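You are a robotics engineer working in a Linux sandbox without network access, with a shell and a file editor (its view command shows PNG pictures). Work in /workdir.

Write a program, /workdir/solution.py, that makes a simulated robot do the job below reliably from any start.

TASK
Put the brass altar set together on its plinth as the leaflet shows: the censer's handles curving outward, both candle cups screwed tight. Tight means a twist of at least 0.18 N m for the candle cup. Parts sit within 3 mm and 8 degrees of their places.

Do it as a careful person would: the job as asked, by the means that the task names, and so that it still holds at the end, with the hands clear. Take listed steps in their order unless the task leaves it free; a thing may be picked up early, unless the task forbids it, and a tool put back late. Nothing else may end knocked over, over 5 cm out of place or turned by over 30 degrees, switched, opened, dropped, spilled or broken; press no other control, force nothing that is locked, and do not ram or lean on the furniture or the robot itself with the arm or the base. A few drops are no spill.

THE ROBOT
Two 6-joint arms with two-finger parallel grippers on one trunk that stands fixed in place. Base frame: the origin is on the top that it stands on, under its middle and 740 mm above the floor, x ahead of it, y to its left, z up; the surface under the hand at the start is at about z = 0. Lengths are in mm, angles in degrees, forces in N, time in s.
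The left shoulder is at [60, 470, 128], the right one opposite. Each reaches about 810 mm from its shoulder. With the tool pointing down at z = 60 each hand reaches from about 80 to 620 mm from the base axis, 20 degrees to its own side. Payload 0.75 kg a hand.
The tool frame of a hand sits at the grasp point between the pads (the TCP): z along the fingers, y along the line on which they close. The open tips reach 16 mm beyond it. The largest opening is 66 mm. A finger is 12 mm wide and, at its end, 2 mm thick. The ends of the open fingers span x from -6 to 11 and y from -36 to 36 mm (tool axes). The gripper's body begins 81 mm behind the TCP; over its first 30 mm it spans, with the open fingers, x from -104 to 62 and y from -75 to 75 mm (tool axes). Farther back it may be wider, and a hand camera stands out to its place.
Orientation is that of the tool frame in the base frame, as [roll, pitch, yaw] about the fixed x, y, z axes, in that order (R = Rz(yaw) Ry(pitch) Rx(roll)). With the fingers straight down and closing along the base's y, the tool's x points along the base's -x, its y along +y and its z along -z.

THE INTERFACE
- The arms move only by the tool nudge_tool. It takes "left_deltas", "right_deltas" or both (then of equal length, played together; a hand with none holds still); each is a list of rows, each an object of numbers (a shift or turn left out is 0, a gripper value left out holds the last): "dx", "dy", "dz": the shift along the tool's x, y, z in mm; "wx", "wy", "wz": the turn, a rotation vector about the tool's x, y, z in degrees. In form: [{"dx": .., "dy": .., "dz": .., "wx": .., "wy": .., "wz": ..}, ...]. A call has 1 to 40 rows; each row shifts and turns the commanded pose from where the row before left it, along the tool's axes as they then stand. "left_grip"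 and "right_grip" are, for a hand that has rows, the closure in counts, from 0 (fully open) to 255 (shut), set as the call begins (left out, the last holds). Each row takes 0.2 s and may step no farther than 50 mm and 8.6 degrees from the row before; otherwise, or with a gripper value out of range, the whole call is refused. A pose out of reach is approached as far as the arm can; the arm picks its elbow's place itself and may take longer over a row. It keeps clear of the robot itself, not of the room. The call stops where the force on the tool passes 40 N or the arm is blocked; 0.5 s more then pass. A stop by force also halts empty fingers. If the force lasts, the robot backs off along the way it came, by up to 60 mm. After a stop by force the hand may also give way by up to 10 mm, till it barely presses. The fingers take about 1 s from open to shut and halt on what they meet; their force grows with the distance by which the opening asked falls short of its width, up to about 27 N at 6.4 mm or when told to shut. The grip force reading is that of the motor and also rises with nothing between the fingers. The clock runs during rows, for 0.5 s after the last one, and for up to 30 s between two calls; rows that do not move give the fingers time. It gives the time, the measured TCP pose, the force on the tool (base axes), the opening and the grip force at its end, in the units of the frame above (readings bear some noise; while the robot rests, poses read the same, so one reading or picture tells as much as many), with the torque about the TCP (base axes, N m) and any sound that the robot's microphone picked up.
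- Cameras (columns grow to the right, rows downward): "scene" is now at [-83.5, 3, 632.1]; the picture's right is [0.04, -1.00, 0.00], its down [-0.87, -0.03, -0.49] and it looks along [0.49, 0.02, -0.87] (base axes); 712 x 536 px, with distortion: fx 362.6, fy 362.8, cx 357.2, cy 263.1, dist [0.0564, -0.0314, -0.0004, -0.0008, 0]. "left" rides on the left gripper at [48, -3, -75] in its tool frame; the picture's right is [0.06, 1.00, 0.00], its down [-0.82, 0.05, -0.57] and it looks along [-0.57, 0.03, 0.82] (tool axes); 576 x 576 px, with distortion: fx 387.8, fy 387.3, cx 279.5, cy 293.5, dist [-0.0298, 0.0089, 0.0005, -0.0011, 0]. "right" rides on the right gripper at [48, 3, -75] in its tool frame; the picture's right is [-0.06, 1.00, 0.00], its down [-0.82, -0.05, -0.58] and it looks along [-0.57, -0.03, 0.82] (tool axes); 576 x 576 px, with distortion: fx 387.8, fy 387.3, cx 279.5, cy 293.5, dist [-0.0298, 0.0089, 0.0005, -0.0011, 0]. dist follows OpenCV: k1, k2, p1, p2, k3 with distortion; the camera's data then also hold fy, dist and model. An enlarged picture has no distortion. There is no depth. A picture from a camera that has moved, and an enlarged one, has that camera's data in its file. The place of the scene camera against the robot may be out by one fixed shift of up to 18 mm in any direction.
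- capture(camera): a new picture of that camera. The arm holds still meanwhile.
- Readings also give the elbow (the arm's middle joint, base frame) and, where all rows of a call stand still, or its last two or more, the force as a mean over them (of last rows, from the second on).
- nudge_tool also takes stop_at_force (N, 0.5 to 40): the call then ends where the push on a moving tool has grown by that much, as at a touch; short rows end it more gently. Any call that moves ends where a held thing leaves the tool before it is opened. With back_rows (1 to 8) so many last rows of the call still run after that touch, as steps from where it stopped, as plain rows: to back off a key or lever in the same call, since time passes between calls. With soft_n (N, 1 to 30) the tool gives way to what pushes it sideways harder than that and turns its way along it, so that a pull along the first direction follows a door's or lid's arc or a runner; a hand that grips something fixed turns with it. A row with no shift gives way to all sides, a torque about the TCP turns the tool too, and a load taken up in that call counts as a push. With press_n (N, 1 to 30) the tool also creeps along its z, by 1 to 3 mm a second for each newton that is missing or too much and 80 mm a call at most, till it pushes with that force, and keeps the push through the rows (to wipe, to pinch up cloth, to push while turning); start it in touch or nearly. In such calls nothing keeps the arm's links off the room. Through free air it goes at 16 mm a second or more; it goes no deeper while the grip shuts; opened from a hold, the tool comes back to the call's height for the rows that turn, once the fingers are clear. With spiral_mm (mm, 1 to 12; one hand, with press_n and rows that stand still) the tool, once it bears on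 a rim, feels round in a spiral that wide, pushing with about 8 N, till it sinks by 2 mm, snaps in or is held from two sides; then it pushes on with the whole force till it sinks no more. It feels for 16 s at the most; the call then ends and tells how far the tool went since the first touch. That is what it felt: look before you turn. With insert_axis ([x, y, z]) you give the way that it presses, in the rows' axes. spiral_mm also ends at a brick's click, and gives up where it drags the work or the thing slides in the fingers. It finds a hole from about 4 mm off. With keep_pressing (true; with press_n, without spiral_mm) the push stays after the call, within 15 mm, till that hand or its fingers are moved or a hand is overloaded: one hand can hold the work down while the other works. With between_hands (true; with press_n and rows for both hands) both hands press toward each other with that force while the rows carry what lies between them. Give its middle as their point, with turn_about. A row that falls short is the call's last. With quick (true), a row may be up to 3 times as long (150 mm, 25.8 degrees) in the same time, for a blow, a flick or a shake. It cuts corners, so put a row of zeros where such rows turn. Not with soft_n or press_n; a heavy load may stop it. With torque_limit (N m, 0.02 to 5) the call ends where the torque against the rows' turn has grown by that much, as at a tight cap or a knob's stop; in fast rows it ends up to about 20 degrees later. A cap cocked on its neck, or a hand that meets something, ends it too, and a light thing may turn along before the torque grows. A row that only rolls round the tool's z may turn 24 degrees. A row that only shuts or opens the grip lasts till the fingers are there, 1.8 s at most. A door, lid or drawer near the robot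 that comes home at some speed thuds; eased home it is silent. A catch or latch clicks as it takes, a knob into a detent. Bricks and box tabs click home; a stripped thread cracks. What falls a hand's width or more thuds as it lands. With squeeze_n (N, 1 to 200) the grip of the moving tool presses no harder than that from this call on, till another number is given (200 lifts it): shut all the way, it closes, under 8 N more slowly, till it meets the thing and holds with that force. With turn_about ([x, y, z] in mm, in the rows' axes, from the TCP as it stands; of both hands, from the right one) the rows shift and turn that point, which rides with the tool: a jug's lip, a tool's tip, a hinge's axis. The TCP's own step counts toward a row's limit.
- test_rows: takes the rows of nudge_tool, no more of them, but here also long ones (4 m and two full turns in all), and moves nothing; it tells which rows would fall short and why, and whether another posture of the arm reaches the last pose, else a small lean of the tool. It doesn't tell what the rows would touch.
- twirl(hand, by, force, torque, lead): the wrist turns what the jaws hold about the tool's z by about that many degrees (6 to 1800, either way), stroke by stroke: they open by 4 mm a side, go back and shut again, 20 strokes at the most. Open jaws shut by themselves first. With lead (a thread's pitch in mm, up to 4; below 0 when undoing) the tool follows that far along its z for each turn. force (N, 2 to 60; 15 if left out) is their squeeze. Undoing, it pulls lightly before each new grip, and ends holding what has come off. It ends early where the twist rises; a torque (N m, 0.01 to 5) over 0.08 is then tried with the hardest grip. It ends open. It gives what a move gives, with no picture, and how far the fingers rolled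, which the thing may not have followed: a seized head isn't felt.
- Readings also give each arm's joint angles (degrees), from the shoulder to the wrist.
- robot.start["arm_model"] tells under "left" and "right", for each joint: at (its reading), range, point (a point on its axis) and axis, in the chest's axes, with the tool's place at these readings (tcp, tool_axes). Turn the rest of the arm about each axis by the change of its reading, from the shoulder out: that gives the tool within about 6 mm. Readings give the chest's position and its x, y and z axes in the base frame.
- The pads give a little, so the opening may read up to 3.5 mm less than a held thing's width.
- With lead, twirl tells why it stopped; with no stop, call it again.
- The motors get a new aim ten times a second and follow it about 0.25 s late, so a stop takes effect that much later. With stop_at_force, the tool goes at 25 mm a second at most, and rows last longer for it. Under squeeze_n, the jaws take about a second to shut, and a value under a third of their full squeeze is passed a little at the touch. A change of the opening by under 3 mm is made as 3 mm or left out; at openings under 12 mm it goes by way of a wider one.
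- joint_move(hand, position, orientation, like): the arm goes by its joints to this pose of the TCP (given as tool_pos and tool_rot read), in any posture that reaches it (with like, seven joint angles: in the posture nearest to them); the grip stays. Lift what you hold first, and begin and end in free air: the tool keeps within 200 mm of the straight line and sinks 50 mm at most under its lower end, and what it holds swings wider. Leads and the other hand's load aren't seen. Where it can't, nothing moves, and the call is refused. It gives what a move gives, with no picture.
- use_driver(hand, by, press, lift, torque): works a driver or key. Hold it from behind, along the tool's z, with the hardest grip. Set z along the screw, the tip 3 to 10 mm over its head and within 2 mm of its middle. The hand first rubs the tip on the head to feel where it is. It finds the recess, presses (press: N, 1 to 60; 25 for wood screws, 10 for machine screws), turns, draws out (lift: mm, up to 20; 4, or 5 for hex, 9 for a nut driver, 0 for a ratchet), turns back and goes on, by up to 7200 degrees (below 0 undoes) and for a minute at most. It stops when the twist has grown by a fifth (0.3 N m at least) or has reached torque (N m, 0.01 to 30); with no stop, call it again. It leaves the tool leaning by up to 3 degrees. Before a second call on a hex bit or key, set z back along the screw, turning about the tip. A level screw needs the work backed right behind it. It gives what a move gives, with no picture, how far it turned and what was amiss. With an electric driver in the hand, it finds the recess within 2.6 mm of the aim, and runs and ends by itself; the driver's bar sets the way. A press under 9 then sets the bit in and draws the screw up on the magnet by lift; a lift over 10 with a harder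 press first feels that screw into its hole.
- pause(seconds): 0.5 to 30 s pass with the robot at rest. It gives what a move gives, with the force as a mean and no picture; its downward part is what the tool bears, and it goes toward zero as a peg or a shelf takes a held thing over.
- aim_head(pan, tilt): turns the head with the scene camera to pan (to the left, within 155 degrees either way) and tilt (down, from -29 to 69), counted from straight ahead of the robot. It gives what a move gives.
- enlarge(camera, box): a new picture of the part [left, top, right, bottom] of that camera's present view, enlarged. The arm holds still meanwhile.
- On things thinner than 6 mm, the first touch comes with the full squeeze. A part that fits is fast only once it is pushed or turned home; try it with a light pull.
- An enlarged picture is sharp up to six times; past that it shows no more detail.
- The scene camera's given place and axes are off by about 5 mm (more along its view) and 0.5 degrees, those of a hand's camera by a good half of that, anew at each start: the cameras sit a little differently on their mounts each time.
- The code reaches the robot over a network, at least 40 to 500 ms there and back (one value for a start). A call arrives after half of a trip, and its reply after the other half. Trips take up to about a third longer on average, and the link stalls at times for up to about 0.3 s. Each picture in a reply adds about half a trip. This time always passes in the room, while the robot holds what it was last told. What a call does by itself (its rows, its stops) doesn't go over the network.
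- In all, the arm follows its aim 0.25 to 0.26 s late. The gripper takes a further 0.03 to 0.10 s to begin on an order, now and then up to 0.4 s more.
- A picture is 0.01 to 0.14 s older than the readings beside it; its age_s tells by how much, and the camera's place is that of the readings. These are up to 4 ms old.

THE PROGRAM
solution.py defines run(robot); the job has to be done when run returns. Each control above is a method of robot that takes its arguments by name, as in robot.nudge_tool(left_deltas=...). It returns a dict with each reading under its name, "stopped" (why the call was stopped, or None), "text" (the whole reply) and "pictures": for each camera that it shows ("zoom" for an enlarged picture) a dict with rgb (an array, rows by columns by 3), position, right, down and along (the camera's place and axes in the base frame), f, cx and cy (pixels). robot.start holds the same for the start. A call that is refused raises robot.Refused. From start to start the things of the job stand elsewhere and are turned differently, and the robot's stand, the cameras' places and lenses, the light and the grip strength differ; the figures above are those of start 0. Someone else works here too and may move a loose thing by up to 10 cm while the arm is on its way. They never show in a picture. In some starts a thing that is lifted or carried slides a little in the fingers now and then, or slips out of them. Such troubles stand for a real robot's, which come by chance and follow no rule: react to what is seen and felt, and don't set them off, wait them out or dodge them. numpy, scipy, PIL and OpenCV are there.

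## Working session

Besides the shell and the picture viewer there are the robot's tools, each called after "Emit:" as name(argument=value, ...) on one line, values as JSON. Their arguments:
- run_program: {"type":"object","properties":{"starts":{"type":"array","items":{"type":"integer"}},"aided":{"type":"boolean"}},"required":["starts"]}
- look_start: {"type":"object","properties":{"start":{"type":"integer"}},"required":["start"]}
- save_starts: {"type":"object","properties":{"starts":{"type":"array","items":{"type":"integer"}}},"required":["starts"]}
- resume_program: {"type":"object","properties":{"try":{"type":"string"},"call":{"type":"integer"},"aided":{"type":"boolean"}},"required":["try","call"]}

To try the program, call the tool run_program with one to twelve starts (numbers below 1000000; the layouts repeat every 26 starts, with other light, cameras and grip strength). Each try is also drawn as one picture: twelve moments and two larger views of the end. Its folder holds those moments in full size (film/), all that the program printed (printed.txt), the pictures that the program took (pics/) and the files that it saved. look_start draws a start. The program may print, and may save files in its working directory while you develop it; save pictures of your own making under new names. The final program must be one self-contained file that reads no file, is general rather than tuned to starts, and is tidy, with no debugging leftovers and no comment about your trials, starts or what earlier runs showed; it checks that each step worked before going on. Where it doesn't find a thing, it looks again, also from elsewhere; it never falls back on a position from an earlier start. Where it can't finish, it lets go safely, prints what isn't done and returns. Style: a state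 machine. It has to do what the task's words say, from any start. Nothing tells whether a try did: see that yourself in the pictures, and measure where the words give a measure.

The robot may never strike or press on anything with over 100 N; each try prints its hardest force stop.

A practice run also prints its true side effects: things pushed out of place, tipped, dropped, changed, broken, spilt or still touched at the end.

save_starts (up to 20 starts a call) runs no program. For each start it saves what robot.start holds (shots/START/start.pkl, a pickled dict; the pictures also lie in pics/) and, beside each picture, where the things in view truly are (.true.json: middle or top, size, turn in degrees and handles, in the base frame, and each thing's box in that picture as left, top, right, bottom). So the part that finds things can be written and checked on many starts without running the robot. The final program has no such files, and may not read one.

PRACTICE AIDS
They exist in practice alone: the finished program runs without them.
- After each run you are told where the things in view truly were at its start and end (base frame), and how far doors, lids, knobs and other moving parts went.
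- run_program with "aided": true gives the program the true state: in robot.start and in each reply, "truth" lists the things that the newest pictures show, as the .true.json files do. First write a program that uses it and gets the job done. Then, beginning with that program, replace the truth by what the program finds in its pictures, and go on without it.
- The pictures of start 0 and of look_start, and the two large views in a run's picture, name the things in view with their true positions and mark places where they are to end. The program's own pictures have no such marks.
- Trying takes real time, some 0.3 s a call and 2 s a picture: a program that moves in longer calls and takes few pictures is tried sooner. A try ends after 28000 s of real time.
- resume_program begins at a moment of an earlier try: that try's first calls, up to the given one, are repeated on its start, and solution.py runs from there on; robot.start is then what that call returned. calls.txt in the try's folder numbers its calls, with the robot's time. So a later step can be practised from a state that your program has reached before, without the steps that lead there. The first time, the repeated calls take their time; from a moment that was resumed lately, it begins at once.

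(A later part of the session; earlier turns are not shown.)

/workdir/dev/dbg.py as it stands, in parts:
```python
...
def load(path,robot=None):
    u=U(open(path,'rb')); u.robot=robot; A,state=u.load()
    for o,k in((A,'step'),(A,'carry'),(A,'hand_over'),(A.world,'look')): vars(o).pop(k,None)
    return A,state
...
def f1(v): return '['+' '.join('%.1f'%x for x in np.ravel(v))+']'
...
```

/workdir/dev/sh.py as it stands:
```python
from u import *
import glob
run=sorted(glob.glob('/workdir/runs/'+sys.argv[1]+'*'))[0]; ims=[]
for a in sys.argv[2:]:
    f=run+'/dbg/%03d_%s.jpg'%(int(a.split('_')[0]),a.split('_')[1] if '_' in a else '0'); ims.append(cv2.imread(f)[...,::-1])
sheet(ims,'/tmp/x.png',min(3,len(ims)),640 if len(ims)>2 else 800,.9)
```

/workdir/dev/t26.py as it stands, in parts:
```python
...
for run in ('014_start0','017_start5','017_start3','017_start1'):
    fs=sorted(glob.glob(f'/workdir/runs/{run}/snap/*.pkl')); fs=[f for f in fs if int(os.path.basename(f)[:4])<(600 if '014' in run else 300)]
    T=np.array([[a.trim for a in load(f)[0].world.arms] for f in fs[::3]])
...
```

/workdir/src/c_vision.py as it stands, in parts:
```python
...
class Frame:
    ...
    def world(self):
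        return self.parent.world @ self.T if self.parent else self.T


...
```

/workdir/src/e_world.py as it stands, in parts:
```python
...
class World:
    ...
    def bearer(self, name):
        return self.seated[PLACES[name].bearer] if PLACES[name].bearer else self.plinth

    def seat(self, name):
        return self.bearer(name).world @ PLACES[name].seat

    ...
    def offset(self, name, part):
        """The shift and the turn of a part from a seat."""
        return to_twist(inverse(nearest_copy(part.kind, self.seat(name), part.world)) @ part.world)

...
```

```bash
cd /workdir && python - <<'E'
import pickle,numpy as np
rows=pickle.load(open('/tmp/ins.pkl','rb'))
for x in rows:
    if x['kind']=='cup' and (x['ok']!='release' or x['k']>1):
        print(x['run'][-8:],x['n'],x['k'],'l%.0f'%x['lean'],'s%.0f e%.0f'%(x['J'][1],x['J'][3]),' '.join('%.1f/%.1f/%.1f'%p[1:] for p in x['p']),'| h',x['off'] and x['off'][2],'d %.1f'%np.hypot(*x['off'][:2]) if x['off'] else '',x['ok'][:3])
E
```

```text
start121 684 1 l51 s22 e85 0.5/-0.2/-0.7 0.4/-1.2/3.8 1.1/-1.2/4.4 | h 6.9 d 0.9 ali
start121 696 2 l51 s22 e85 -0.9/0.0/-2.0 -0.9/-0.2/0.0 -0.4/-0.3/2.1 0.4/-0.4/3.0 | h 1.0 d 0.9 rel
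start121 1041 1 l47 s6 e107 -0.0/-1.3/0.6 1.0/-1.9/4.1 1.2/-2.3/4.1 | h 7.6 d 2.5 ali
start121 1053 2 l48 s6 e109 -0.8/0.3/0.3 0.4/0.4/1.1 0.6/0.1/1.2 -0.3/-0.1/1.5 0.0/-0.1/1.5 0.4/-0.3/2.4 | h 1.0 d 0.3 rel
start154 995 1 l38 s32 e62 0.4/1.1/0.2 1.1/0.9/3.7 1.4/1.1/4.0 | h 8.0 d 1.5 ali
start154 1006 2 l37 s32 e61 0.8/-0.4/3.5 0.0/-1.0/1.2 2.4/-1.1/3.7 2.7/-1.1/4.1 | h 7.9 d 2.5 ali
start154 1019 3 l37 s32 e62 -0.1/-0.4/0.9 1.8/-0.7/2.7 1.9/-0.6/4.0 1.8/-0.6/4.1 | h 7.7 d 1.7 ali
start154 1036 4 l39 s31 e64 0.3/0.8/2.4 0.4/-0.4/2.1 0.3/0.2/2.6 0.9/0.8/3.4 0.9/0.9/3.8 0.9/0.9/4.0 | h 6.4 d 1.5 ali
start154 1052 5 l39 s31 e63 0.5/0.6/1.0 0.2/0.6/1.9 1.4/0.2/3.7 1.5/0.1/4.1 | h 7.4 d 1.9 ali
start154 1068 6 l39 s31 e65 -0.4/0.2/0.0 0.2/1.4/2.4 1.7/0.4/4.4 0.7/0.7/3.6 | h 6.0 d 2.4 ali
start154 1083 7 l40 s30 e66 -0.3/0.9/0.9 0.5/1.3/2.6 1.8/0.7/4.2 1.7/0.7/4.1 | h 7.1 d 0.7 ali
start154 1098 8 l41 s30 e66 0.7/-0.2/-0.8 1.0/-0.3/4.0 1.3/-0.4/4.0 | h 7.1 d 2.2 ali
start154 1114 9 l41 s30 e67 -0.4/-0.3/-0.6 1.1/-0.4/3.2 1.2/-0.4/4.1 1.3/-0.5/3.9 | h 6.9 d 0.8 ali
start154 1128 10 l41 s30 e66 0.8/-0.4/0.7 2.4/-0.8/2.9 2.3/-0.8/4.1 | h 6.8 d 3.1 ali
start154 1144 11 l41 s30 e67 0.0/-0.3/-1.6 2.1/-0.5/4.2 2.5/-0.4/3.6 | h 6.6 d 2.1 ali
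start154 1158 12 l43 s28 e70 -0.2/0.2/-1.0 1.7/-0.1/3.5 1.7/-0.1/4.0 1.9/-0.0/4.1 | h 6.6 d 0.7 ali
start154 1173 13 l44 s29 e70 -0.2/-0.5/-1.8 1.6/-0.9/3.8 3.0/-1.0/3.7 | h 6.4 d 3.2 rec
start154 1200 1 l49 s31 e68 0.5/-0.5/-0.8 1.5/-0.2/2.8 1.6/-0.3/4.0 1.6/-0.2/4.0 | h 6.5 d 1.2 ali
start154 1214 2 l50 s31 e69 0.3/0.2/-2.0 1.9/0.2/5.1 1.4/0.6/4.2 | h 8.1 d 1.5 ali
start154 1227 3 l50 s31 e68 0.7/-0.3/1.6 0.4/-0.6/2.5 1.5/0.2/3.3 1.9/0.1/3.9 2.0/0.2/4.1 | h 6.3 d 1.9 ali
start154 1242 4 l51 s31 e70 0.6/-0.3/0.3 1.4/0.1/4.0 0.4/0.6/4.0 | h 6.3 d 0.1 ali
start154 1255 5 l51 s31 e69 1.2/-0.2/-0.6 1.2/0.1/2.7 1.0/0.0/4.0 0.8/-0.0/4.2 | h 6.4 d 1.7 ali
start154 1270 6 l51 s31 e69 0.9/-0.0/-1.4 0.7/0.6/3.1 1.5/1.3/4.1 1.2/1.1/4.0 | h 5.9 d 2.2 ali
start154 1284 7 l53 s30 e72 0.2/-1.1/-2.2 1.4/-1.2/3.5 1.5/-1.2/4.0 1.4/-1.2/4.1 | h 6.2 d 2.5 ali
start154 1301 8 l54 s30 e73 0.7/0.5/1.3 0.6/0.3/1.1 1.2/0.3/4.0 1.3/0.3/4.0 | h 6.0 d 2.3 ali
start154 1317 9 l54 s29 e73 -0.4/-0.0/-0.5 0.7/0.7/1.9 1.7/0.7/3.9 1.7/0.6/4.2 | h 5.9 d 0.9 ali
start154 1332 10 l56 s29 e74 0.3/-1.2/-0.6 1.0/-1.1/3.7 1.3/-0.5/4.2 | h 5.9 d 2.7 ali
start154 1345 11 l56 s29 e74 -0.4/-1.4/-3.1 0.7/-1.1/4.1 0.4/-0.1/3.9 | h 5.8 d 1.4 ali
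start154 1361 12 l56 s29 e75 0.3/0.2/-1.8 1.2/0.5/4.0 0.6/0.1/4.1 | h 5.7 d 1.4 ali
start154 1374 13 l56 s29 e74 -1.0/0.2/-2.6 0.5/0.5/3.3 1.2/0.8/4.1 1.4/0.8/4.0 | h 5.6 d 2.7 rec
start154 1437 1 l37 s33 e60 -1.1/-2.0/0.3 -1.0/-2.3/2.3 | h 5.6 d 2.6 ali
start154 1448 2 l37 s33 e60 -0.7/-0.5/-0.8 0.5/-0.7/2.7 0.7/-0.8/4.1 1.5/-1.4/4.0 | h 5.5 d 1.6 ali
start154 1460 3 l37 s33 e60 -0.6/0.0/-1.7 2.0/-0.4/3.8 1.9/-0.5/4.0 | h 5.3 d 1.8 ali
start154 1476 4 l37 s33 e61 0.3/0.1/-0.7 2.3/-0.4/3.8 1.1/0.0/4.3 | h 5.3 d 0.4 ali
start154 1490 5 l38 s33 e61 0.7/0.1/-0.3 0.3/-0.0/2.0 1.0/-0.4/4.0 1.1/-0.3/4.0 | h 5.2 d 1.4 ali
start154 1504 6 l37 s33 e61 -0.1/-0.2/0.7 0.9/-1.4/1.1 0.3/-1.1/4.1 0.6/-0.9/4.0 | h 5.1 d 0.3 ali
start154 1517 7 l37 s33 e61 0.3/1.0/0.0 0.4/0.0/1.8 0.9/-0.4/4.0 1.4/-0.6/3.9 | h 5.1 d 1.2 ali
start154 1529 8 l38 s32 e62 -0.7/-0.3/-1.3 0.9/-0.7/1.4 1.6/-0.8/4.0 1.6/-0.8/4.1 | h 5.0 d 3.0 ali
start154 1546 9 l38 s32 e62 -0.8/2.4/-4.3 2.1/1.2/3.5 | h 4.7 d 2.4 ali
start154 1556 10 l38 s32 e62 -0.4/-0.3/-0.3 1.3/1.1/1.6 2.6/0.6/3.9 2.6/0.4/4.0 | h 4.7 d 2.7 ali
start154 1569 11 l37 s33 e61 -0.2/1.8/-1.5 -0.6/2.1/2.2 0.9/1.5/-1.9 | h -2.1 d 4.7 rel
start155 941 1 l34 s16 e85 -0.2/0.5/0.8 0.3/-0.2/0.5 -0.2/-0.2/1.5 0.3/0.5/2.9 0.3/0.5/3.8 | h 2.9 d 0.5 ins
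start155 950 2 l34 s16 e87 0.0/-0.5/2.7 0.3/-0.4/3.5 0.5/-0.4/4.0 | h 2.8 d 0.7 ins
start155 957 3 l34 s16 e87 1.1/0.6/2.8 1.3/0.6/3.5 1.3/0.8/4.0 | h 3.0 d 0.7 rel
start159 1162 1 l40 s22 e79 0.6/-0.6/0.2 1.6/-0.5/2.8 0.7/-0.3/3.6 0.4/-0.2/3.1 0.8/-0.2/4.0 0.8/-0.3/3.9 | h 6.8 d 0.1 ali
start159 1178 2 l40 s22 e80 0.7/-0.3/0.0 1.1/-0.3/3.9 2.4/-0.4/4.0 | h 7.2 d 0.6 ali
start159 1190 3 l43 s21 e83 -1.8/-0.7/-1.0 -1.1/1.0/0.0 -0.5/0.2/2.0 -0.0/0.3/2.2 0.8/0.6/3.2 | h 1.3 d 0.8 rel
```

```bash
cd /workdir/dev && cat > t106.py <<'E'
from dbg import *
run=sys.argv[1]
for f in sorted(glob.glob(f'/workdir/runs/{run}/snap/*')):
    n=int(os.path.basename(f)[:4])
    if not int(sys.argv[2])<=n<=int(sys.argv[3]) or not any(k in f for k in sys.argv[4:]): continue
    A,st=load(f); w=A.world; b=w.bearer(A.place)
    print(n,st,'seat',f1(w.seat(A.place)[:3,3]),'tilt',f1(np.degrees(b.world[:2,2])),'part',f1(A.part.world[:3,3]),'inhand',f1(A.part.T[:3,3]),'dish',f1(w.seated[A.place.replace('cup','dish')].T[:3,3]) if 'cup' in A.place else '')
E
python t106.py 032_start154 980 1620 insert release reach_for | awk 'NR%3==1 || NR>33'
```

```text
995 insert seat [445.1 -41.9 125.0] tilt [-0.2 -0.8] part [444.2 -41.4 137.1] inhand [19.1 0.1 29.5] dish [1.4 -0.6 89.7]
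1036 insert seat [444.8 -42.5 125.2] tilt [-0.3 -1.1] part [445.0 -42.4 137.9] inhand [19.2 0.1 29.4] dish [1.7 -1.1 89.2]
1083 insert seat [444.4 -43.3 125.5] tilt [-0.4 -1.5] part [443.2 -43.9 137.0] inhand [20.0 0.1 28.8] dish [2.2 -1.5 88.8]
1128 insert seat [444.1 -43.6 125.8] tilt [-0.3 -1.7] part [443.4 -45.5 137.1] inhand [20.1 0.1 28.5] dish [2.5 -1.8 88.4]
1173 insert seat [443.7 -43.8 126.1] tilt [-0.4 -1.9] part [444.5 -45.8 138.6] inhand [21.0 0.2 27.6] dish [2.7 -2.0 88.1]
1227 insert seat [443.5 -44.4 126.4] tilt [-0.4 -2.3] part [444.3 -45.0 137.5] inhand [22.0 0.3 26.2] dish [3.2 -2.3 87.9]
1270 insert seat [443.3 -44.4 126.6] tilt [-0.4 -2.3] part [443.8 -44.1 139.0] inhand [22.2 0.2 26.0] dish [3.2 -2.4 87.7]
1317 insert seat [443.1 -44.4 126.9] tilt [-0.3 -2.3] part [443.1 -43.1 139.6] inhand [22.9 0.1 24.8] dish [3.2 -2.6 87.4]
1361 insert seat [443.1 -44.3 127.1] tilt [-0.3 -2.3] part [441.7 -44.6 138.9] inhand [23.1 0.0 24.2] dish [3.1 -2.8 87.2]
1448 insert seat [442.8 -44.1 127.4] tilt [-0.3 -2.3] part [442.7 -44.6 139.8] inhand [-16.3 0.0 28.6] dish [3.1 -3.0 86.9]
1490 insert seat [442.6 -43.9 127.6] tilt [-0.2 -2.3] part [442.5 -45.1 139.4] inhand [-16.9 0.0 28.6] dish [3.1 -3.2 86.6]
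1529 insert seat [442.7 -44.0 127.9] tilt [-0.2 -2.2] part [443.6 -45.4 141.0] inhand [-17.0 0.1 28.5] dish [3.0 -3.3 86.4]
1546 insert seat [442.5 -43.9 128.0] tilt [-0.2 -2.2] part [442.6 -43.1 141.8] inhand [-16.7 0.0 28.7] dish [3.1 -3.4 86.3]
1556 insert seat [442.6 -43.9 128.1] tilt [-0.2 -2.3] part [441.8 -45.6 139.7] inhand [-17.1 0.0 28.3] dish [3.1 -3.4 86.2]
1569 insert seat [442.1 -43.7 128.2] tilt [-0.2 -2.2] part [443.6 -44.0 140.0] inhand [-16.7 -0.0 28.8] dish [3.0 -3.5 86.1]
1575 release seat [441.6 -45.8 128.4] tilt [-0.4 -3.5] part [445.0 -42.4 126.5] inhand [-17.2 0.0 28.8] dish [2.5 -3.4 86.3]
1580 reach_for_cup seat [442.9 -41.6 127.8] tilt [0.1 -1.8] part [444.6 -40.2 126.2] inhand [1.6 -1.5 98.7] dish [1.5 -2.5 86.7]
```

```bash
cd /workdir && awk '/^\[/{n=substr($1,2)+0} n>=1490&&n<=1620' runs/032_start154/trace.txt | grep -v "\] choose\|\] survey" | cut -c1-110 | grep -v "push" | tail -42
```

```text
      offset [0.3 1.2 5.1 -0.1 -0.2 0.0]
[1525 2013s 3221r] align 
   look 187 s1.1 cup:100/-/100 plinth:100/91/58 foot:-/-/89 foot:-/80/- stand:-/-/60 lid:-/-/- handle:-/-/- st
      offset [-0.6 0.0 13.4 0.1 -0.2 0.0]
[1529 2018s 3230r] insert 
   look 188 s1.7 cup:100/-/100 plinth:100/89/55 foot:-/-/88 foot:-/78/- stand:-/-/60 lid:-/-/- stem:-/87/77 di
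      offset [-3.0 0.2 5.0 -0.1 0.1 -0.0]
[1537 2028s 3257r] align 
   look 189 s2.2 cup:100/-/97 plinth:100/87/57 foot:-/-/87 foot:-/73/- stand:-/-/60 bowl:-/-/51 lid:-/-/- hand
      offset [-5.0 -2.8 14.0 -0.1 1.4 -0.0]
[1546 2036s 3268r] insert 
   look 190 s1.5 cup:-/-/100 plinth:100/93/55 foot:-/-/95 foot:-/82/- stand:-/-/60 bowl:-/-/51 lid:-/-/- stem:
      offset [-0.2 -2.4 4.7 -0.2 -0.3 -0.0]
[1552 2042s 3285r] align 
   look 191 s1.2 cup:100/-/100 plinth:100/93/75 foot:-/-/83 foot:-/78/- stand:-/-/60 lid:-/-/0 handle:-/-/- st
      offset [0.8 -1.4 15.6 -0.3 -0.4 -0.0]
[1556 2047s 3294r] insert 
   look 192 s1.9 cup:100/-/100 plinth:100/88/53 foot:-/-/91 foot:-/80/- stand:-/-/68 lid:-/-/- stem:-/88/77 di
      offset [-2.7 0.5 4.7 -0.3 0.8 -0.0]
[1564 2058s 3320r] align 
   look 193 s2.2 cup:100/-/100 plinth:100/92/58 foot:-/-/79 foot:100/77/- stand:-/-/66 lid:-/-/- handle:-/-/- 
      offset [-3.2 1.3 14.4 -0.5 1.9 -0.0]
[1569 2064s 3331r] insert 
   look 194 s7.9 cup:-/-/100 plinth:100/95/52 foot:-/-/86 foot:0/58/- stand:-/-/62 stem:-/82/73 dish:100/100/1
      offset [-0.5 -4.7 -2.1 1.1 0.3 0.0]
[1575 2068s 3344r] release 
   look 195 s10.1 cup:-/-/100 plinth:100/94/57 foot:-/-/95 foot:64/87/- stand:-/-/57 lid:-/-/100 stem:-/87/76 
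      offset [-0.4 -2.2 -1.7 2.8 0.8 0.0]
[1580 2075s 3362r] reach_for_cup 
   look 196 s8.7 cup:100/85/100 plinth:61/83/- foot:68/65/- stand:66/0/- bowl:76/51/100 lid:38/98/98 handle:-/
      offset [-0.2 -2.6 -0.8 1.9 0.7 0.0]
      stroke right lean 20 470 350
[1592 2111s 3385r] screw 
   look 197 s8.8 cup:100/100/83 plinth:92/80/- foot:77/73/- stand:100/0/- bowl:100/46/100 lid:91/95/100 handle
      offset [0.2 -2.2 0.2 1.7 0.6 0.0]
      shut 25.1 of 26.6 force 33.4
      twist 0 -2 -4 -1 -2 -1 -4 -1 -1 1 6 5 2 6 4 9
[1618 2143s 3452r] screw 
   look 198 s5.5 cup:100/100/96 plinth:94/82/- foot:89/80/- stand:100/0/- bowl:100/50/100 lid:80/94/100 handle
      offset [0.3 -1.6 0.5 1.4 0.5 0.0]
      shut 25.9 of 26.6 force 32.4
      twist 7 10 4 1 -1 6 4 0 2 6 3 2 8 11 3 11
```

```bash
cd /workdir && cat src/c_vision.py | sed -n 1,135p
```

```text
from b_shapes import *


# ---------------------------------------------------------------- frames and how well they are known

class Frame:
    """A pose relative to a parent frame."""

    size = 6

    def __init__(self, T, parent=None):
        self.T, self.parent = T, parent

    def move(self, step):
        self.T = self.T @ from_twist(step)

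    def levers(self):
        """The twists of the frame that a unit step in each of its unknowns brings about."""
        return np.eye(6)

    def chain(self):
        return [self] + (self.parent.chain() if self.parent else [])

    @property
    def world(self):
        return self.parent.world @ self.T if self.parent else self.T


class Body(Frame):
    """A frame with a shape."""

    def __init__(self, mesh, T, parent=None):
        super().__init__(T, parent)
        self.mesh = mesh

    @property
    def middle(self):
        return apply(self.world, self.mesh.middle)


class Belief:
    """The joint uncertainty of all frames that pictures can correct."""

    def __init__(self):
        self.slots, self.covariance = {}, np.zeros((0, 0))

    def reset(self, frame, sigma, axes=None):
        """Starts the frame's uncertainty anew."""
        if frame not in self.slots:
            self.slots[frame] = np.arange(frame.size) + len(self.covariance)
            self.covariance = np.pad(self.covariance, (0, frame.size))
        slot = self.slots[frame]
        self.covariance[slot, :] = self.covariance[:, slot] = 0
        self.loosen(frame, sigma, axes)

    def loosen(self, frame, sigma, axes=None):
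        """Adds uncertainty: mm along and degrees about the axes of a pose in the world, or the frame's own."""
        spread = np.diag(np.asarray(sigma, float))
        if axes is not None:
            T = inverse(frame.world) @ axes
            R, swept = T[:3, :3], np.radians(np.cross(T[:3, 3], T[:3, :3].T)).T
            spread = np.block([[R, swept], [np.zeros((3, 3)), R]]) @ spread
        self.covariance[np.ix_(self.slots[frame], self.slots[frame])] += spread @ spread.T

    def fade(self, frame, keep, sigma):
        """Keeps only a share of what is known of a frame that wanders about its parent."""
        frame.T = from_twist(to_twist(frame.T) * keep)
        self.covariance[self.slots[frame], :] *= keep
        self.covariance[:, self.slots[frame]] *= keep
        self.loosen(frame, np.sqrt(1 - keep ** 2) * np.asarray(sigma))

    def forget(self, frame):
        kept = np.setdiff1d(np.arange(len(self.covariance)), self.slots.pop(frame))
        self.covariance = self.covariance[np.ix_(kept, kept)]
        self.slots = {other: np.searchsorted(kept, slot) for other, slot in self.slots.items()}

    def move(self, step):
        for frame, slot in self.slots.items():
            frame.move(step[slot])

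    def save(self):
        return dict(self.slots), self.covariance.copy(), [dict(vars(frame)) for frame in self.slots]

    def restore(self, saved):
        self.slots, self.covariance = dict(saved[0]), saved[1].copy()
        for frame, state in zip(self.slots, saved[2]):
            vars(frame).update(state)

    def levers(self, body, camera, points, slopes):
        """How the unknowns move points of a body, relative to a camera, along the given directions."""
        J = np.zeros((len(points), len(self.covariance)))
        carrying, viewing = body.chain(), camera.chain()
        for frame in set(carrying) ^ set(viewing):
            if frame in self.slots:
                T = frame.world
                turning = np.radians(np.cross(points - T[:3, 3], slopes))
                J[:, self.slots[frame]] = np.c_[slopes @ T[:3, :3], turning @ T[:3, :3]] @ frame.levers()
                J[:, self.slots[frame]] *= 1 if frame in carrying else -1
        return J

    def doubt(self, body, other):
        """How far a body may be from where it is taken to be, relative to another frame."""
        J = self.levers(body, other, np.tile(body.middle, (3, 1)), np.eye(3))
        return np.sqrt(np.linalg.eigvalsh(J @ self.covariance @ J.T)[-1])


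# ---------------------------------------------------------------- pictures

TABLE = np.array([(-130, -680), (790, 680)])


def on_table(points, border=0):
    """Which points lie over the part of the table on which things can be."""
    return np.all((points[..., :2] > TABLE[0] + border) & (points[..., :2] < TABLE[1] - border), axis=-1)


def camera_pose(picture):
    axes = np.array([picture["right"], picture["down"], picture["along"]], float).T
    return pose(orthonormal(axes), picture["position"])


def lens_matrix(picture):
    return np.array([[picture["f"], 0, picture["cx"]], [0, picture.get("fy", picture["f"]), picture["cy"]], [0, 0, 1.0]])


class View:
    """An undistorted picture, the camera that took it and the frame from which it was taken."""

    def __init__(self, picture, camera):
        K = lens_matrix(picture)
        self.camera = self.frame = camera
        self.focal, self.centre = K.diagonal()[:2], K[:2, 2]
        rgb = np.ascontiguousarray(picture["rgb"], np.uint8)
        self.size = np.array(rgb.shape[1::-1])
        if picture.get("dist") is not None:
```

```bash
cd /workdir/dev && cat > t107.py <<'E'
"""believed offsets of seated parts from their seats at the last snapshot"""
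from dbg import *
import collections
S=collections.defaultdict(list)
for pat in sys.argv[1:]:
  for r in sorted(glob.glob(f'/workdir/runs/{pat}*')):
    fs=sorted(glob.glob(r+'/snap/*'))
    if not fs: continue
    A,st=load(fs[-1]); w=A.world
    for n,p in w.seated.items(): S[n.split()[-1]].append((r[-3:],w.offset(n,p)))
for k,v in S.items():
    o=np.array([x[1] for x in v]); worst=np.argsort(-np.linalg.norm(o[:,:2],axis=1))[:3]
    print(f'{k:7s} mean',f1(o.mean(0)),'sd',f1(o.std(0)),'max',f1(np.abs(o).max(0)),[v[i][0] for i in worst])
E
python t107.py 029 032
```

```text
foot    mean [-0.1 0.0 0.7 0.0 -0.0 -1.4] sd [0.3 0.2 0.2 0.2 0.2 0.3] max [0.7 0.5 1.2 0.6 0.8 2.5] ['133', '165', '148']
stand   mean [0.2 0.0 0.0 -0.0 -0.1 0.5] sd [0.6 0.6 0.2 0.5 0.5 0.2] max [1.8 1.4 0.7 1.0 1.6 1.0] ['146', '134', '154']
bowl    mean [-0.1 -0.1 0.5 -0.0 0.1 -0.1] sd [0.3 0.5 0.2 0.6 0.5 0.7] max [0.8 1.1 1.0 1.4 1.6 1.6] ['134', '155', '154']
lid     mean [-0.0 -0.1 -0.3 0.1 0.1 0.0] sd [0.4 0.4 0.2 0.2 0.2 0.2] max [0.8 0.8 0.7 0.6 0.5 0.4] ['158', '137', '146']
handle  mean [-0.3 0.2 0.5 0.3 2.9 0.6] sd [0.4 0.5 0.3 0.7 0.5 0.8] max [1.6 1.3 1.3 1.9 4.4 2.3] ['154', '133', '159']
stem    mean [-0.0 -0.1 -0.1 -0.1 -0.1 -0.0] sd [0.4 0.4 0.2 0.4 0.4 0.0] max [0.9 1.0 0.5 1.4 1.4 0.0] ['164', '133', '162']
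dish    mean [0.0 -0.0 0.0 0.0 -0.0 -0.0] sd [0.4 0.6 0.2 0.3 0.3 0.0] max [1.0 1.9 0.4 0.9 0.8 0.0] ['154', '146', '134']
cup     mean [0.1 -0.1 -2.9 -0.0 -0.0 -0.0] sd [0.4 0.5 0.2 0.5 0.5 0.0] max [1.2 1.8 3.4 2.9 1.3 0.0] ['154', '160', '134']
```

```bash
cd /workdir && python - <<'E'
import pickle,numpy as np
rows=pickle.load(open('/tmp/ins.pkl','rb'))
for x in rows:
    if x['kind']=='handle' and (x['ok']!='release' or x['k']>1):
        print(x['run'][-3:],x['n'],x['k'],'l%.0f'%x['lean'],'s%.0f e%.0f'%(x['J'][1],x['J'][3]),' '.join('%.1f/%.1f/%.1f'%p[1:] for p in x['p'][-2:]),'|',x['off'],x['ok'][:3])
E
```

```text
137 403 1 l6 s5 e95 -0.5/-0.7/0.8 -0.5/-0.8/0.4 | [1.1, -1.2, 2.9, -0.1, -0.9, -0.1] ins
137 413 2 l6 s5 e98 -0.2/-1.3/1.5 -0.3/-1.5/1.1 | [0.9, -1.0, 0.7, -0.1, -0.3, 0.2] rel
151 322 1 l8 s31 e57 0.4/-0.1/3.8 0.1/-0.0/4.1 | [0.1, -0.0, 14.0, -0.1, -0.2, -0.1] ali
151 334 2 l8 s31 e57 0.2/0.6/1.5 -1.4/1.0/0.4 | [-0.2, -0.4, 0.3, -0.2, -1.9, 0.5] rel
158 358 1 l4 s25 e66 -2.4/-2.9/0.4 -2.5/-2.9/3.9 | [-0.8, 0.1, 15.7, 0.4, -4.6, 1.1] ali
158 374 2 l4 s25 e65 -0.8/-2.4/1.4 -1.0/-2.2/3.8 | [-0.8, -0.3, 15.8, -0.0, -5.5, 0.1] ali
158 390 3 l5 s25 e66 -1.7/-0.8/3.8 -1.9/-0.9/3.9 | [-0.6, -1.6, 15.8, -0.1, -3.4, 0.3] ali
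158 412 4 l5 s25 e66 -1.6/-1.7/1.3 -1.6/-1.6/3.9 | [-0.8, -0.0, 15.8, 0.1, -4.2, 0.3] ali
158 434 5 l5 s25 e66 0.5/0.3/4.3 0.2/0.7/4.0 | [-1.3, -0.6, 16.1, -0.2, -0.0, 0.0] ali
158 447 6 l5 s24 e67 -1.3/-1.1/3.8 -1.5/-0.9/3.9 | [-0.7, -1.3, 15.7, 0.0, -3.5, 0.2] ali
158 466 7 l5 s24 e67 -2.2/-0.6/2.0 -2.4/-0.5/3.7 | [-0.7, -0.1, 16.0, -0.2, -5.7, -0.0] ali
158 482 8 l6 s24 e68 -2.6/-0.9/2.3 -2.3/-0.0/3.2 | [-0.6, -2.3, 15.9, -0.5, -6.5, 0.6] ali
158 503 1 l8 s22 e71 -1.7/1.2/3.7 -1.7/1.2/3.9 | [-0.6, -1.5, 15.8, -0.2, -6.6, 0.6] ali
158 524 2 l10 s21 e72 -0.7/0.4/3.9 -0.7/0.5/3.8 | [-0.8, -0.8, 16.1, -0.1, -7.4, 0.2] ali
158 543 3 l14 s20 e76 -0.6/0.7/3.6 -0.7/0.8/3.9 | [-0.4, -1.6, 15.5, -0.2, -1.9, -0.2] ali
158 561 4 l16 s18 e78 -0.5/1.0/3.8 -0.6/1.0/3.8 | [-0.5, -0.9, 15.6, -0.3, -2.5, 0.3] ali
158 581 5 l16 s19 e77 -0.3/0.9/3.7 -0.5/1.0/3.8 | [-0.6, -0.7, 15.7, -0.1, -1.2, 0.1] ali
158 596 6 l16 s18 e78 -2.0/1.1/1.7 -1.5/2.0/3.7 | [-0.3, -2.6, 15.7, -0.2, -5.9, 0.5] ali
158 618 7 l19 s17 e80 -1.1/-0.1/3.9 -1.1/-0.1/3.9 | [-0.7, 0.9, 16.1, -0.1, -6.9, -0.0] ali
158 646 1 l21 s17 e82 -2.1/1.0/1.9 -1.6/1.8/2.8 | [-0.4, -1.5, 15.8, -0.0, -6.5, 1.0] ali
158 665 2 l24 s16 e84 -1.3/1.5/3.9 -1.2/1.6/3.9 | [-0.4, -1.8, 15.5, -0.4, -4.6, 0.2] ali
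158 689 3 l26 s15 e85 -1.4/1.3/4.0 -1.4/1.3/3.9 | [-0.6, -1.7, 15.8, 0.0, -5.7, 0.5] ali
158 708 4 l27 s15 e86 -1.0/1.2/3.8 -0.7/1.5/3.8 | [-0.6, -0.9, 15.7, -0.2, -6.1, 0.6] ali
158 730 5 l30 s15 e88 -0.3/1.1/3.7 -0.4/1.0/3.9 | [-0.8, -0.6, 15.9, -0.1, -6.4, 0.9] ali
158 753 1 l34 s14 e90 0.5/0.6/3.7 0.5/1.1/3.9 | [-0.6, -0.7, 15.7, -0.3, -1.4, 0.7] ali
158 765 2 l35 s14 e91 0.5/1.0/3.8 0.4/1.0/3.7 | [-1.0, -1.1, 16.0, 0.1, -8.8, 0.4] ali
158 782 3 l40 s13 e94 -1.2/0.5/3.6 0.0/1.0/4.1 | [-0.9, -0.6, 16.1, 0.2, -5.0, 1.1] ali
158 802 4 l42 s13 e96 -0.0/1.4/3.6 -0.0/1.5/3.9 | [-0.8, -0.9, 15.6, -0.3, -1.2, 0.2] ali
158 814 5 l42 s13 e96 1.2/1.6/4.0 1.0/1.7/4.1 | [-4.3, -2.0, 14.7, -0.4, -1.5, 0.4] ali
158 833 6 l43 s12 e96 -0.0/2.1/1.5 -0.1/2.0/2.5 | [0.9, -3.1, 0.8, -0.2, -0.2, -0.6] rel
159 314 1 l1 s16 e80 -2.8/0.8/1.3 -3.4/1.0/2.1 | [0.5, -0.5, 14.2, 0.3, -5.1, 1.1] ali
159 334 2 l4 s15 e82 -4.8/0.1/-0.1 -4.7/0.9/3.1 | [1.3, -0.8, 14.0, 0.1, -5.8, 0.6] ali
159 354 3 l5 s15 e82 -2.8/0.5/0.8 -3.0/0.5/3.7 | [-0.8, -1.0, 16.2, 0.1, -4.4, 0.5] ali
159 374 4 l5 s14 e83 -1.2/0.9/3.8 -1.1/1.2/3.8 | [-1.3, 0.4, 16.3, -0.5, -6.6, 1.5] ali
159 407 1 l7 s14 e84 -2.1/0.8/1.4 -1.7/1.9/3.1 | [-0.7, -1.2, 15.3, 0.2, -7.9, 1.1] ali
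159 424 2 l10 s13 e86 -0.1/-0.0/3.8 -0.7/-0.1/3.5 | [-0.7, -0.0, 16.1, -0.2, -1.7, 0.2] ali
159 443 3 l11 s13 e86 -0.2/1.1/0.7 -0.2/1.2/0.9 | [0.9, -2.5, 0.6, -0.4, -2.2, -1.5] rel
160 317 1 l1 s30 e58 1.4/-2.2/2.6 1.5/-2.2/3.8 | [-0.5, -1.0, 14.5, -0.4, -4.5, 1.1] ali
160 337 2 l0 s29 e60 0.1/0.1/-0.1 0.0/0.3/1.2 | [0.1, -0.2, 0.7, 0.0, 0.1, -0.1] rel
161 355 1 l10 s17 e79 -2.6/-0.7/3.3 -3.0/-0.5/3.1 | [-1.4, 0.6, 14.0, 0.2, -7.5, 0.7] ali
161 376 2 l12 s16 e80 -0.7/0.3/-0.0 -0.6/0.3/0.7 | [0.5, -1.7, 0.1, 0.0, -0.4, -1.3] rel
```

```bash
cd /workdir && awk '/^\[/{n=substr($1,2)+0} n>=335&&n<=450' runs/032_start158/trace.txt | grep -v "\] choose\|\] survey\|push" | cut -c1-150 | head -34;  awk '/^\[/{n=substr($1,2)+0} n>=814&&n<=860' runs/032_start158/trace.txt | grep -v "\] choose\|\] survey\|push" | cut -c1-150
```

```text
[341 562s 592r] decide 
[341 562s 592r] carry seat:l5 second handle
[344 578s 607r] align 
   look 52 s5.8 handle:55/85/58 plinth:94/87/51 foot:83/91/95 foot:71/-/- stand:16/94/- bowl:60/88/87 lid:46/92/96 
      offset [3.5 -2.2 27.0 -2.7 -5.9 -1.2]
   look 53 s2.3 handle:37/82/61 plinth:94/89/50 foot:-/92/95 foot:93/-/- stand:54/89/- bowl:83/87/87 lid:96/94/97 
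      offset [1.1 -0.3 21.9 -0.7 -0.6 -0.2]
[358 592s 628r] insert 
   look 54 s18.2 handle:63/82/34 plinth:90/89/51 foot:-/92/98 foot:93/-/- stand:25/89/63 bowl:89/84/91 lid:91/95/91 
      offset [-0.8 0.1 15.7 0.4 -4.6 1.1]
[365 600s 641r] align 
   look 55 s4.8 handle:85/83/70 plinth:91/90/47 foot:-/92/91 foot:100/-/- stand:58/78/- bowl:86/88/85 lid:100/92/95 
      offset [0.7 1.9 19.2 0.0 0.1 0.6]
   look 56 s1.7 handle:42/82/70 plinth:91/89/54 foot:-/90/95 foot:93/-/- stand:45/78/- bowl:100/91/86 lid:87/94/94 
      offset [-0.4 -0.6 21.2 -0.1 -0.0 0.3]
[374 608s 655r] insert 
   look 57 s17.6 handle:54/82/66 plinth:92/90/48 foot:-/91/96 foot:93/-/- stand:57/89/61 bowl:97/82/91 lid:94/92/87 
      offset [-0.8 -0.3 15.8 -0.0 -5.5 0.1]
[381 616s 671r] align 
   look 58 s3.1 handle:50/86/67 plinth:91/90/57 foot:-/92/97 foot:96/-/- stand:36/84/40 bowl:97/89/87 lid:97/91/95 
      offset [2.2 1.4 18.2 -0.0 -1.0 -0.1]
   look 59 s2.0 handle:40/80/69 plinth:89/89/63 foot:-/91/97 foot:100/-/- stand:50/89/- bowl:97/91/86 lid:100/93/95 
      offset [0.9 -0.1 21.8 -0.0 -0.1 0.1]
[390 624s 691r] insert 
   look 60 s11.8 handle:25/82/70 plinth:90/90/56 foot:-/91/93 foot:100/-/- stand:55/73/57 bowl:100/89/89 lid:88/91/92 
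      offset [-0.6 -1.6 15.8 -0.1 -3.4 0.3]
[398 633s 711r] align 
   look 61 s2.8 handle:33/88/80 plinth:91/90/59 foot:-/90/95 foot:100/-/- stand:20/78/- bowl:97/92/87 lid:97/93/95 
      offset [-0.4 -0.6 20.8 -0.0 -0.2 -0.1]
   look 62 s2.5 handle:66/77/69 plinth:91/88/58 foot:-/90/95 foot:100/-/- stand:41/84/- bowl:97/90/86 lid:96/92/98 
      offset [0.6 1.2 22.9 0.0 0.1 0.3]
[412 647s 732r] insert 
   look 63 s15.3 handle:37/75/69 plinth:92/90/50 foot:-/91/96 foot:96/-/- stand:28/78/63 bowl:97/87/91 lid:94/93/94 
      offset [-0.8 -0.0 15.8 0.1 -4.2 0.3]
[814 1062s 1479r] insert 
   look 125 s9.2 handle:100/100/47 plinth:-/90/62 foot:-/90/92 stand:58/75/71 bowl:100/92/88 lid:85/92/95 NOT foot
      offset [-4.3 -2.0 14.7 -0.4 -1.5 0.4]
[823 1072s 1496r] align 
   look 126 s3.7 handle:25/95/56 plinth:-/91/71 foot:-/88/92 stand:63/85/71 bowl:98/93/88 lid:89/94/95 NOT foot
      offset [-2.2 -1.1 17.9 0.1 0.5 -0.1]
   look 127 s3.1 handle:57/93/85 plinth:-/91/66 foot:-/89/94 stand:63/90/- bowl:100/92/87 lid:92/93/93 NOT foot
      offset [1.0 -0.3 21.7 0.1 -0.2 -0.4]
[833 1081s 1511r] insert 
   look 128 s3.1 handle:0/100/80 plinth:-/92/63 foot:-/92/95 stand:82/84/62 bowl:100/94/86 lid:83/92/96 NOT foot
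      offset [0.9 -3.1 0.8 -0.2 -0.2 -0.6]
[844 1092s 1529r] release 
   look 129 s3.1 handle:-/95/97 plinth:100/90/76 foot:-/90/94 stand:51/94/63 bowl:100/93/86 lid:85/94/95 NOT foot
      offset [0.0 -0.3 0.4 -0.4 2.8 0.6]
[849 1098s 1539r] reach take:r10 offe:r50 rece:l36 seat:l20 first handle
   look 130 s2.2 handle:91/88 
[858 1117s 1552r] grasp 
      shut 11.0 of 11.5 force 29.0
   look 131 s0.5 handle:89 
```

```bash
cd /workdir && python dev/sh.py 032_start158 56_0 56_1 56_2 57_0 57_1 57_2
```

```text
(no output)
```

View /tmp/x.png

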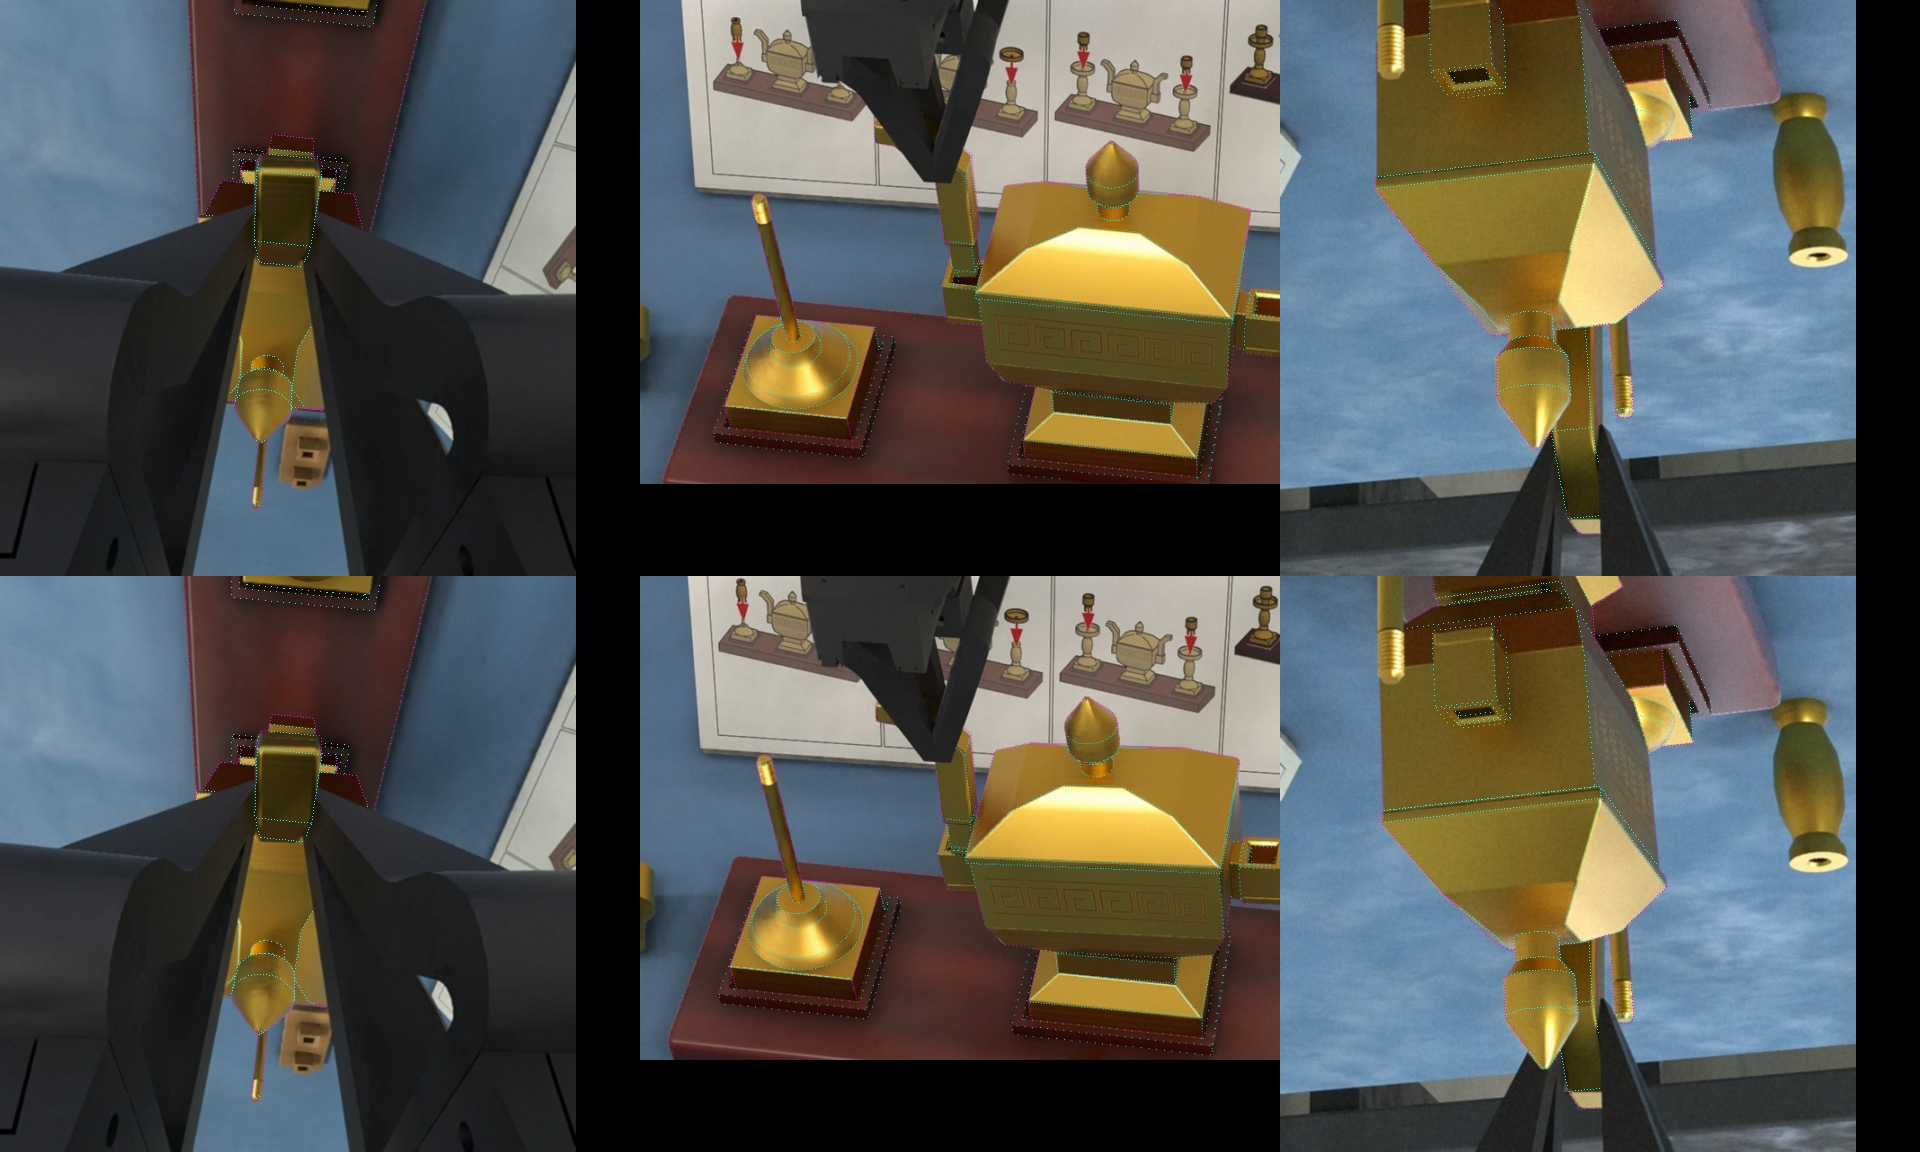

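```bash
cd /workdir && cat dev/zl.py | head -20; cat dev/t86.py
```

```text
"""Zoomed crops round the held part's origin, plain and with the posterior overlay: zl.py RUN n_view ..."""
from dbg import *
ims=[]
for a in sys.argv[2:]:
    n,i=map(int,a.split('_')); w,views,watched,args=prior(sys.argv[1],n); w.look(views,watched,*args); v=views[i]; v.frame=v.camera
    part=watched[0]; c=v.project(apply(part.world,(0,0,10))); r=int(v.scale(part.world[:3,3])*32); x,y=c.astype(int); S=4
    full=[cv2.resize(v.rgb.clip(0,255).astype(np.uint8),None,fx=S,fy=S,interpolation=cv2.INTER_CUBIC),draw(v,w.bodies,[b for b in watched if v.shows(b)],S)]
    ims+=[f[max(0,y-r)*S:(y+r)*S,max(0,x-r)*S:(x+r)*S] for f in full]
sheet(ims,'/tmp/x.png',4,450,1)
from dbg import *
ims=[]
for a in sys.argv[1:]:
    r,n=a.split(':'); w,views,watched,args=prior(r,int(n)); part=watched[0]; v=views[0]
    c=v.project(part.middle); r=int(v.scale(part.middle)*part.mesh.radius*.95); x,y=c.astype(int); S=3
    crop=lambda f:f[max(0,y-r)*S:(y+r)*S,max(0,x-r)*S:(x+r)*S]
    raw=cv2.resize(v.rgb.clip(0,255).astype(np.uint8),None,fx=S,fy=S,interpolation=cv2.INTER_CUBIC)
    w.look(views,watched,*args); v.frame=v.camera
    ims+=[crop(raw),crop(draw(v,w.bodies,[part],S))]
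sheet(ims,'/tmp/x.png',4,400,1)
```

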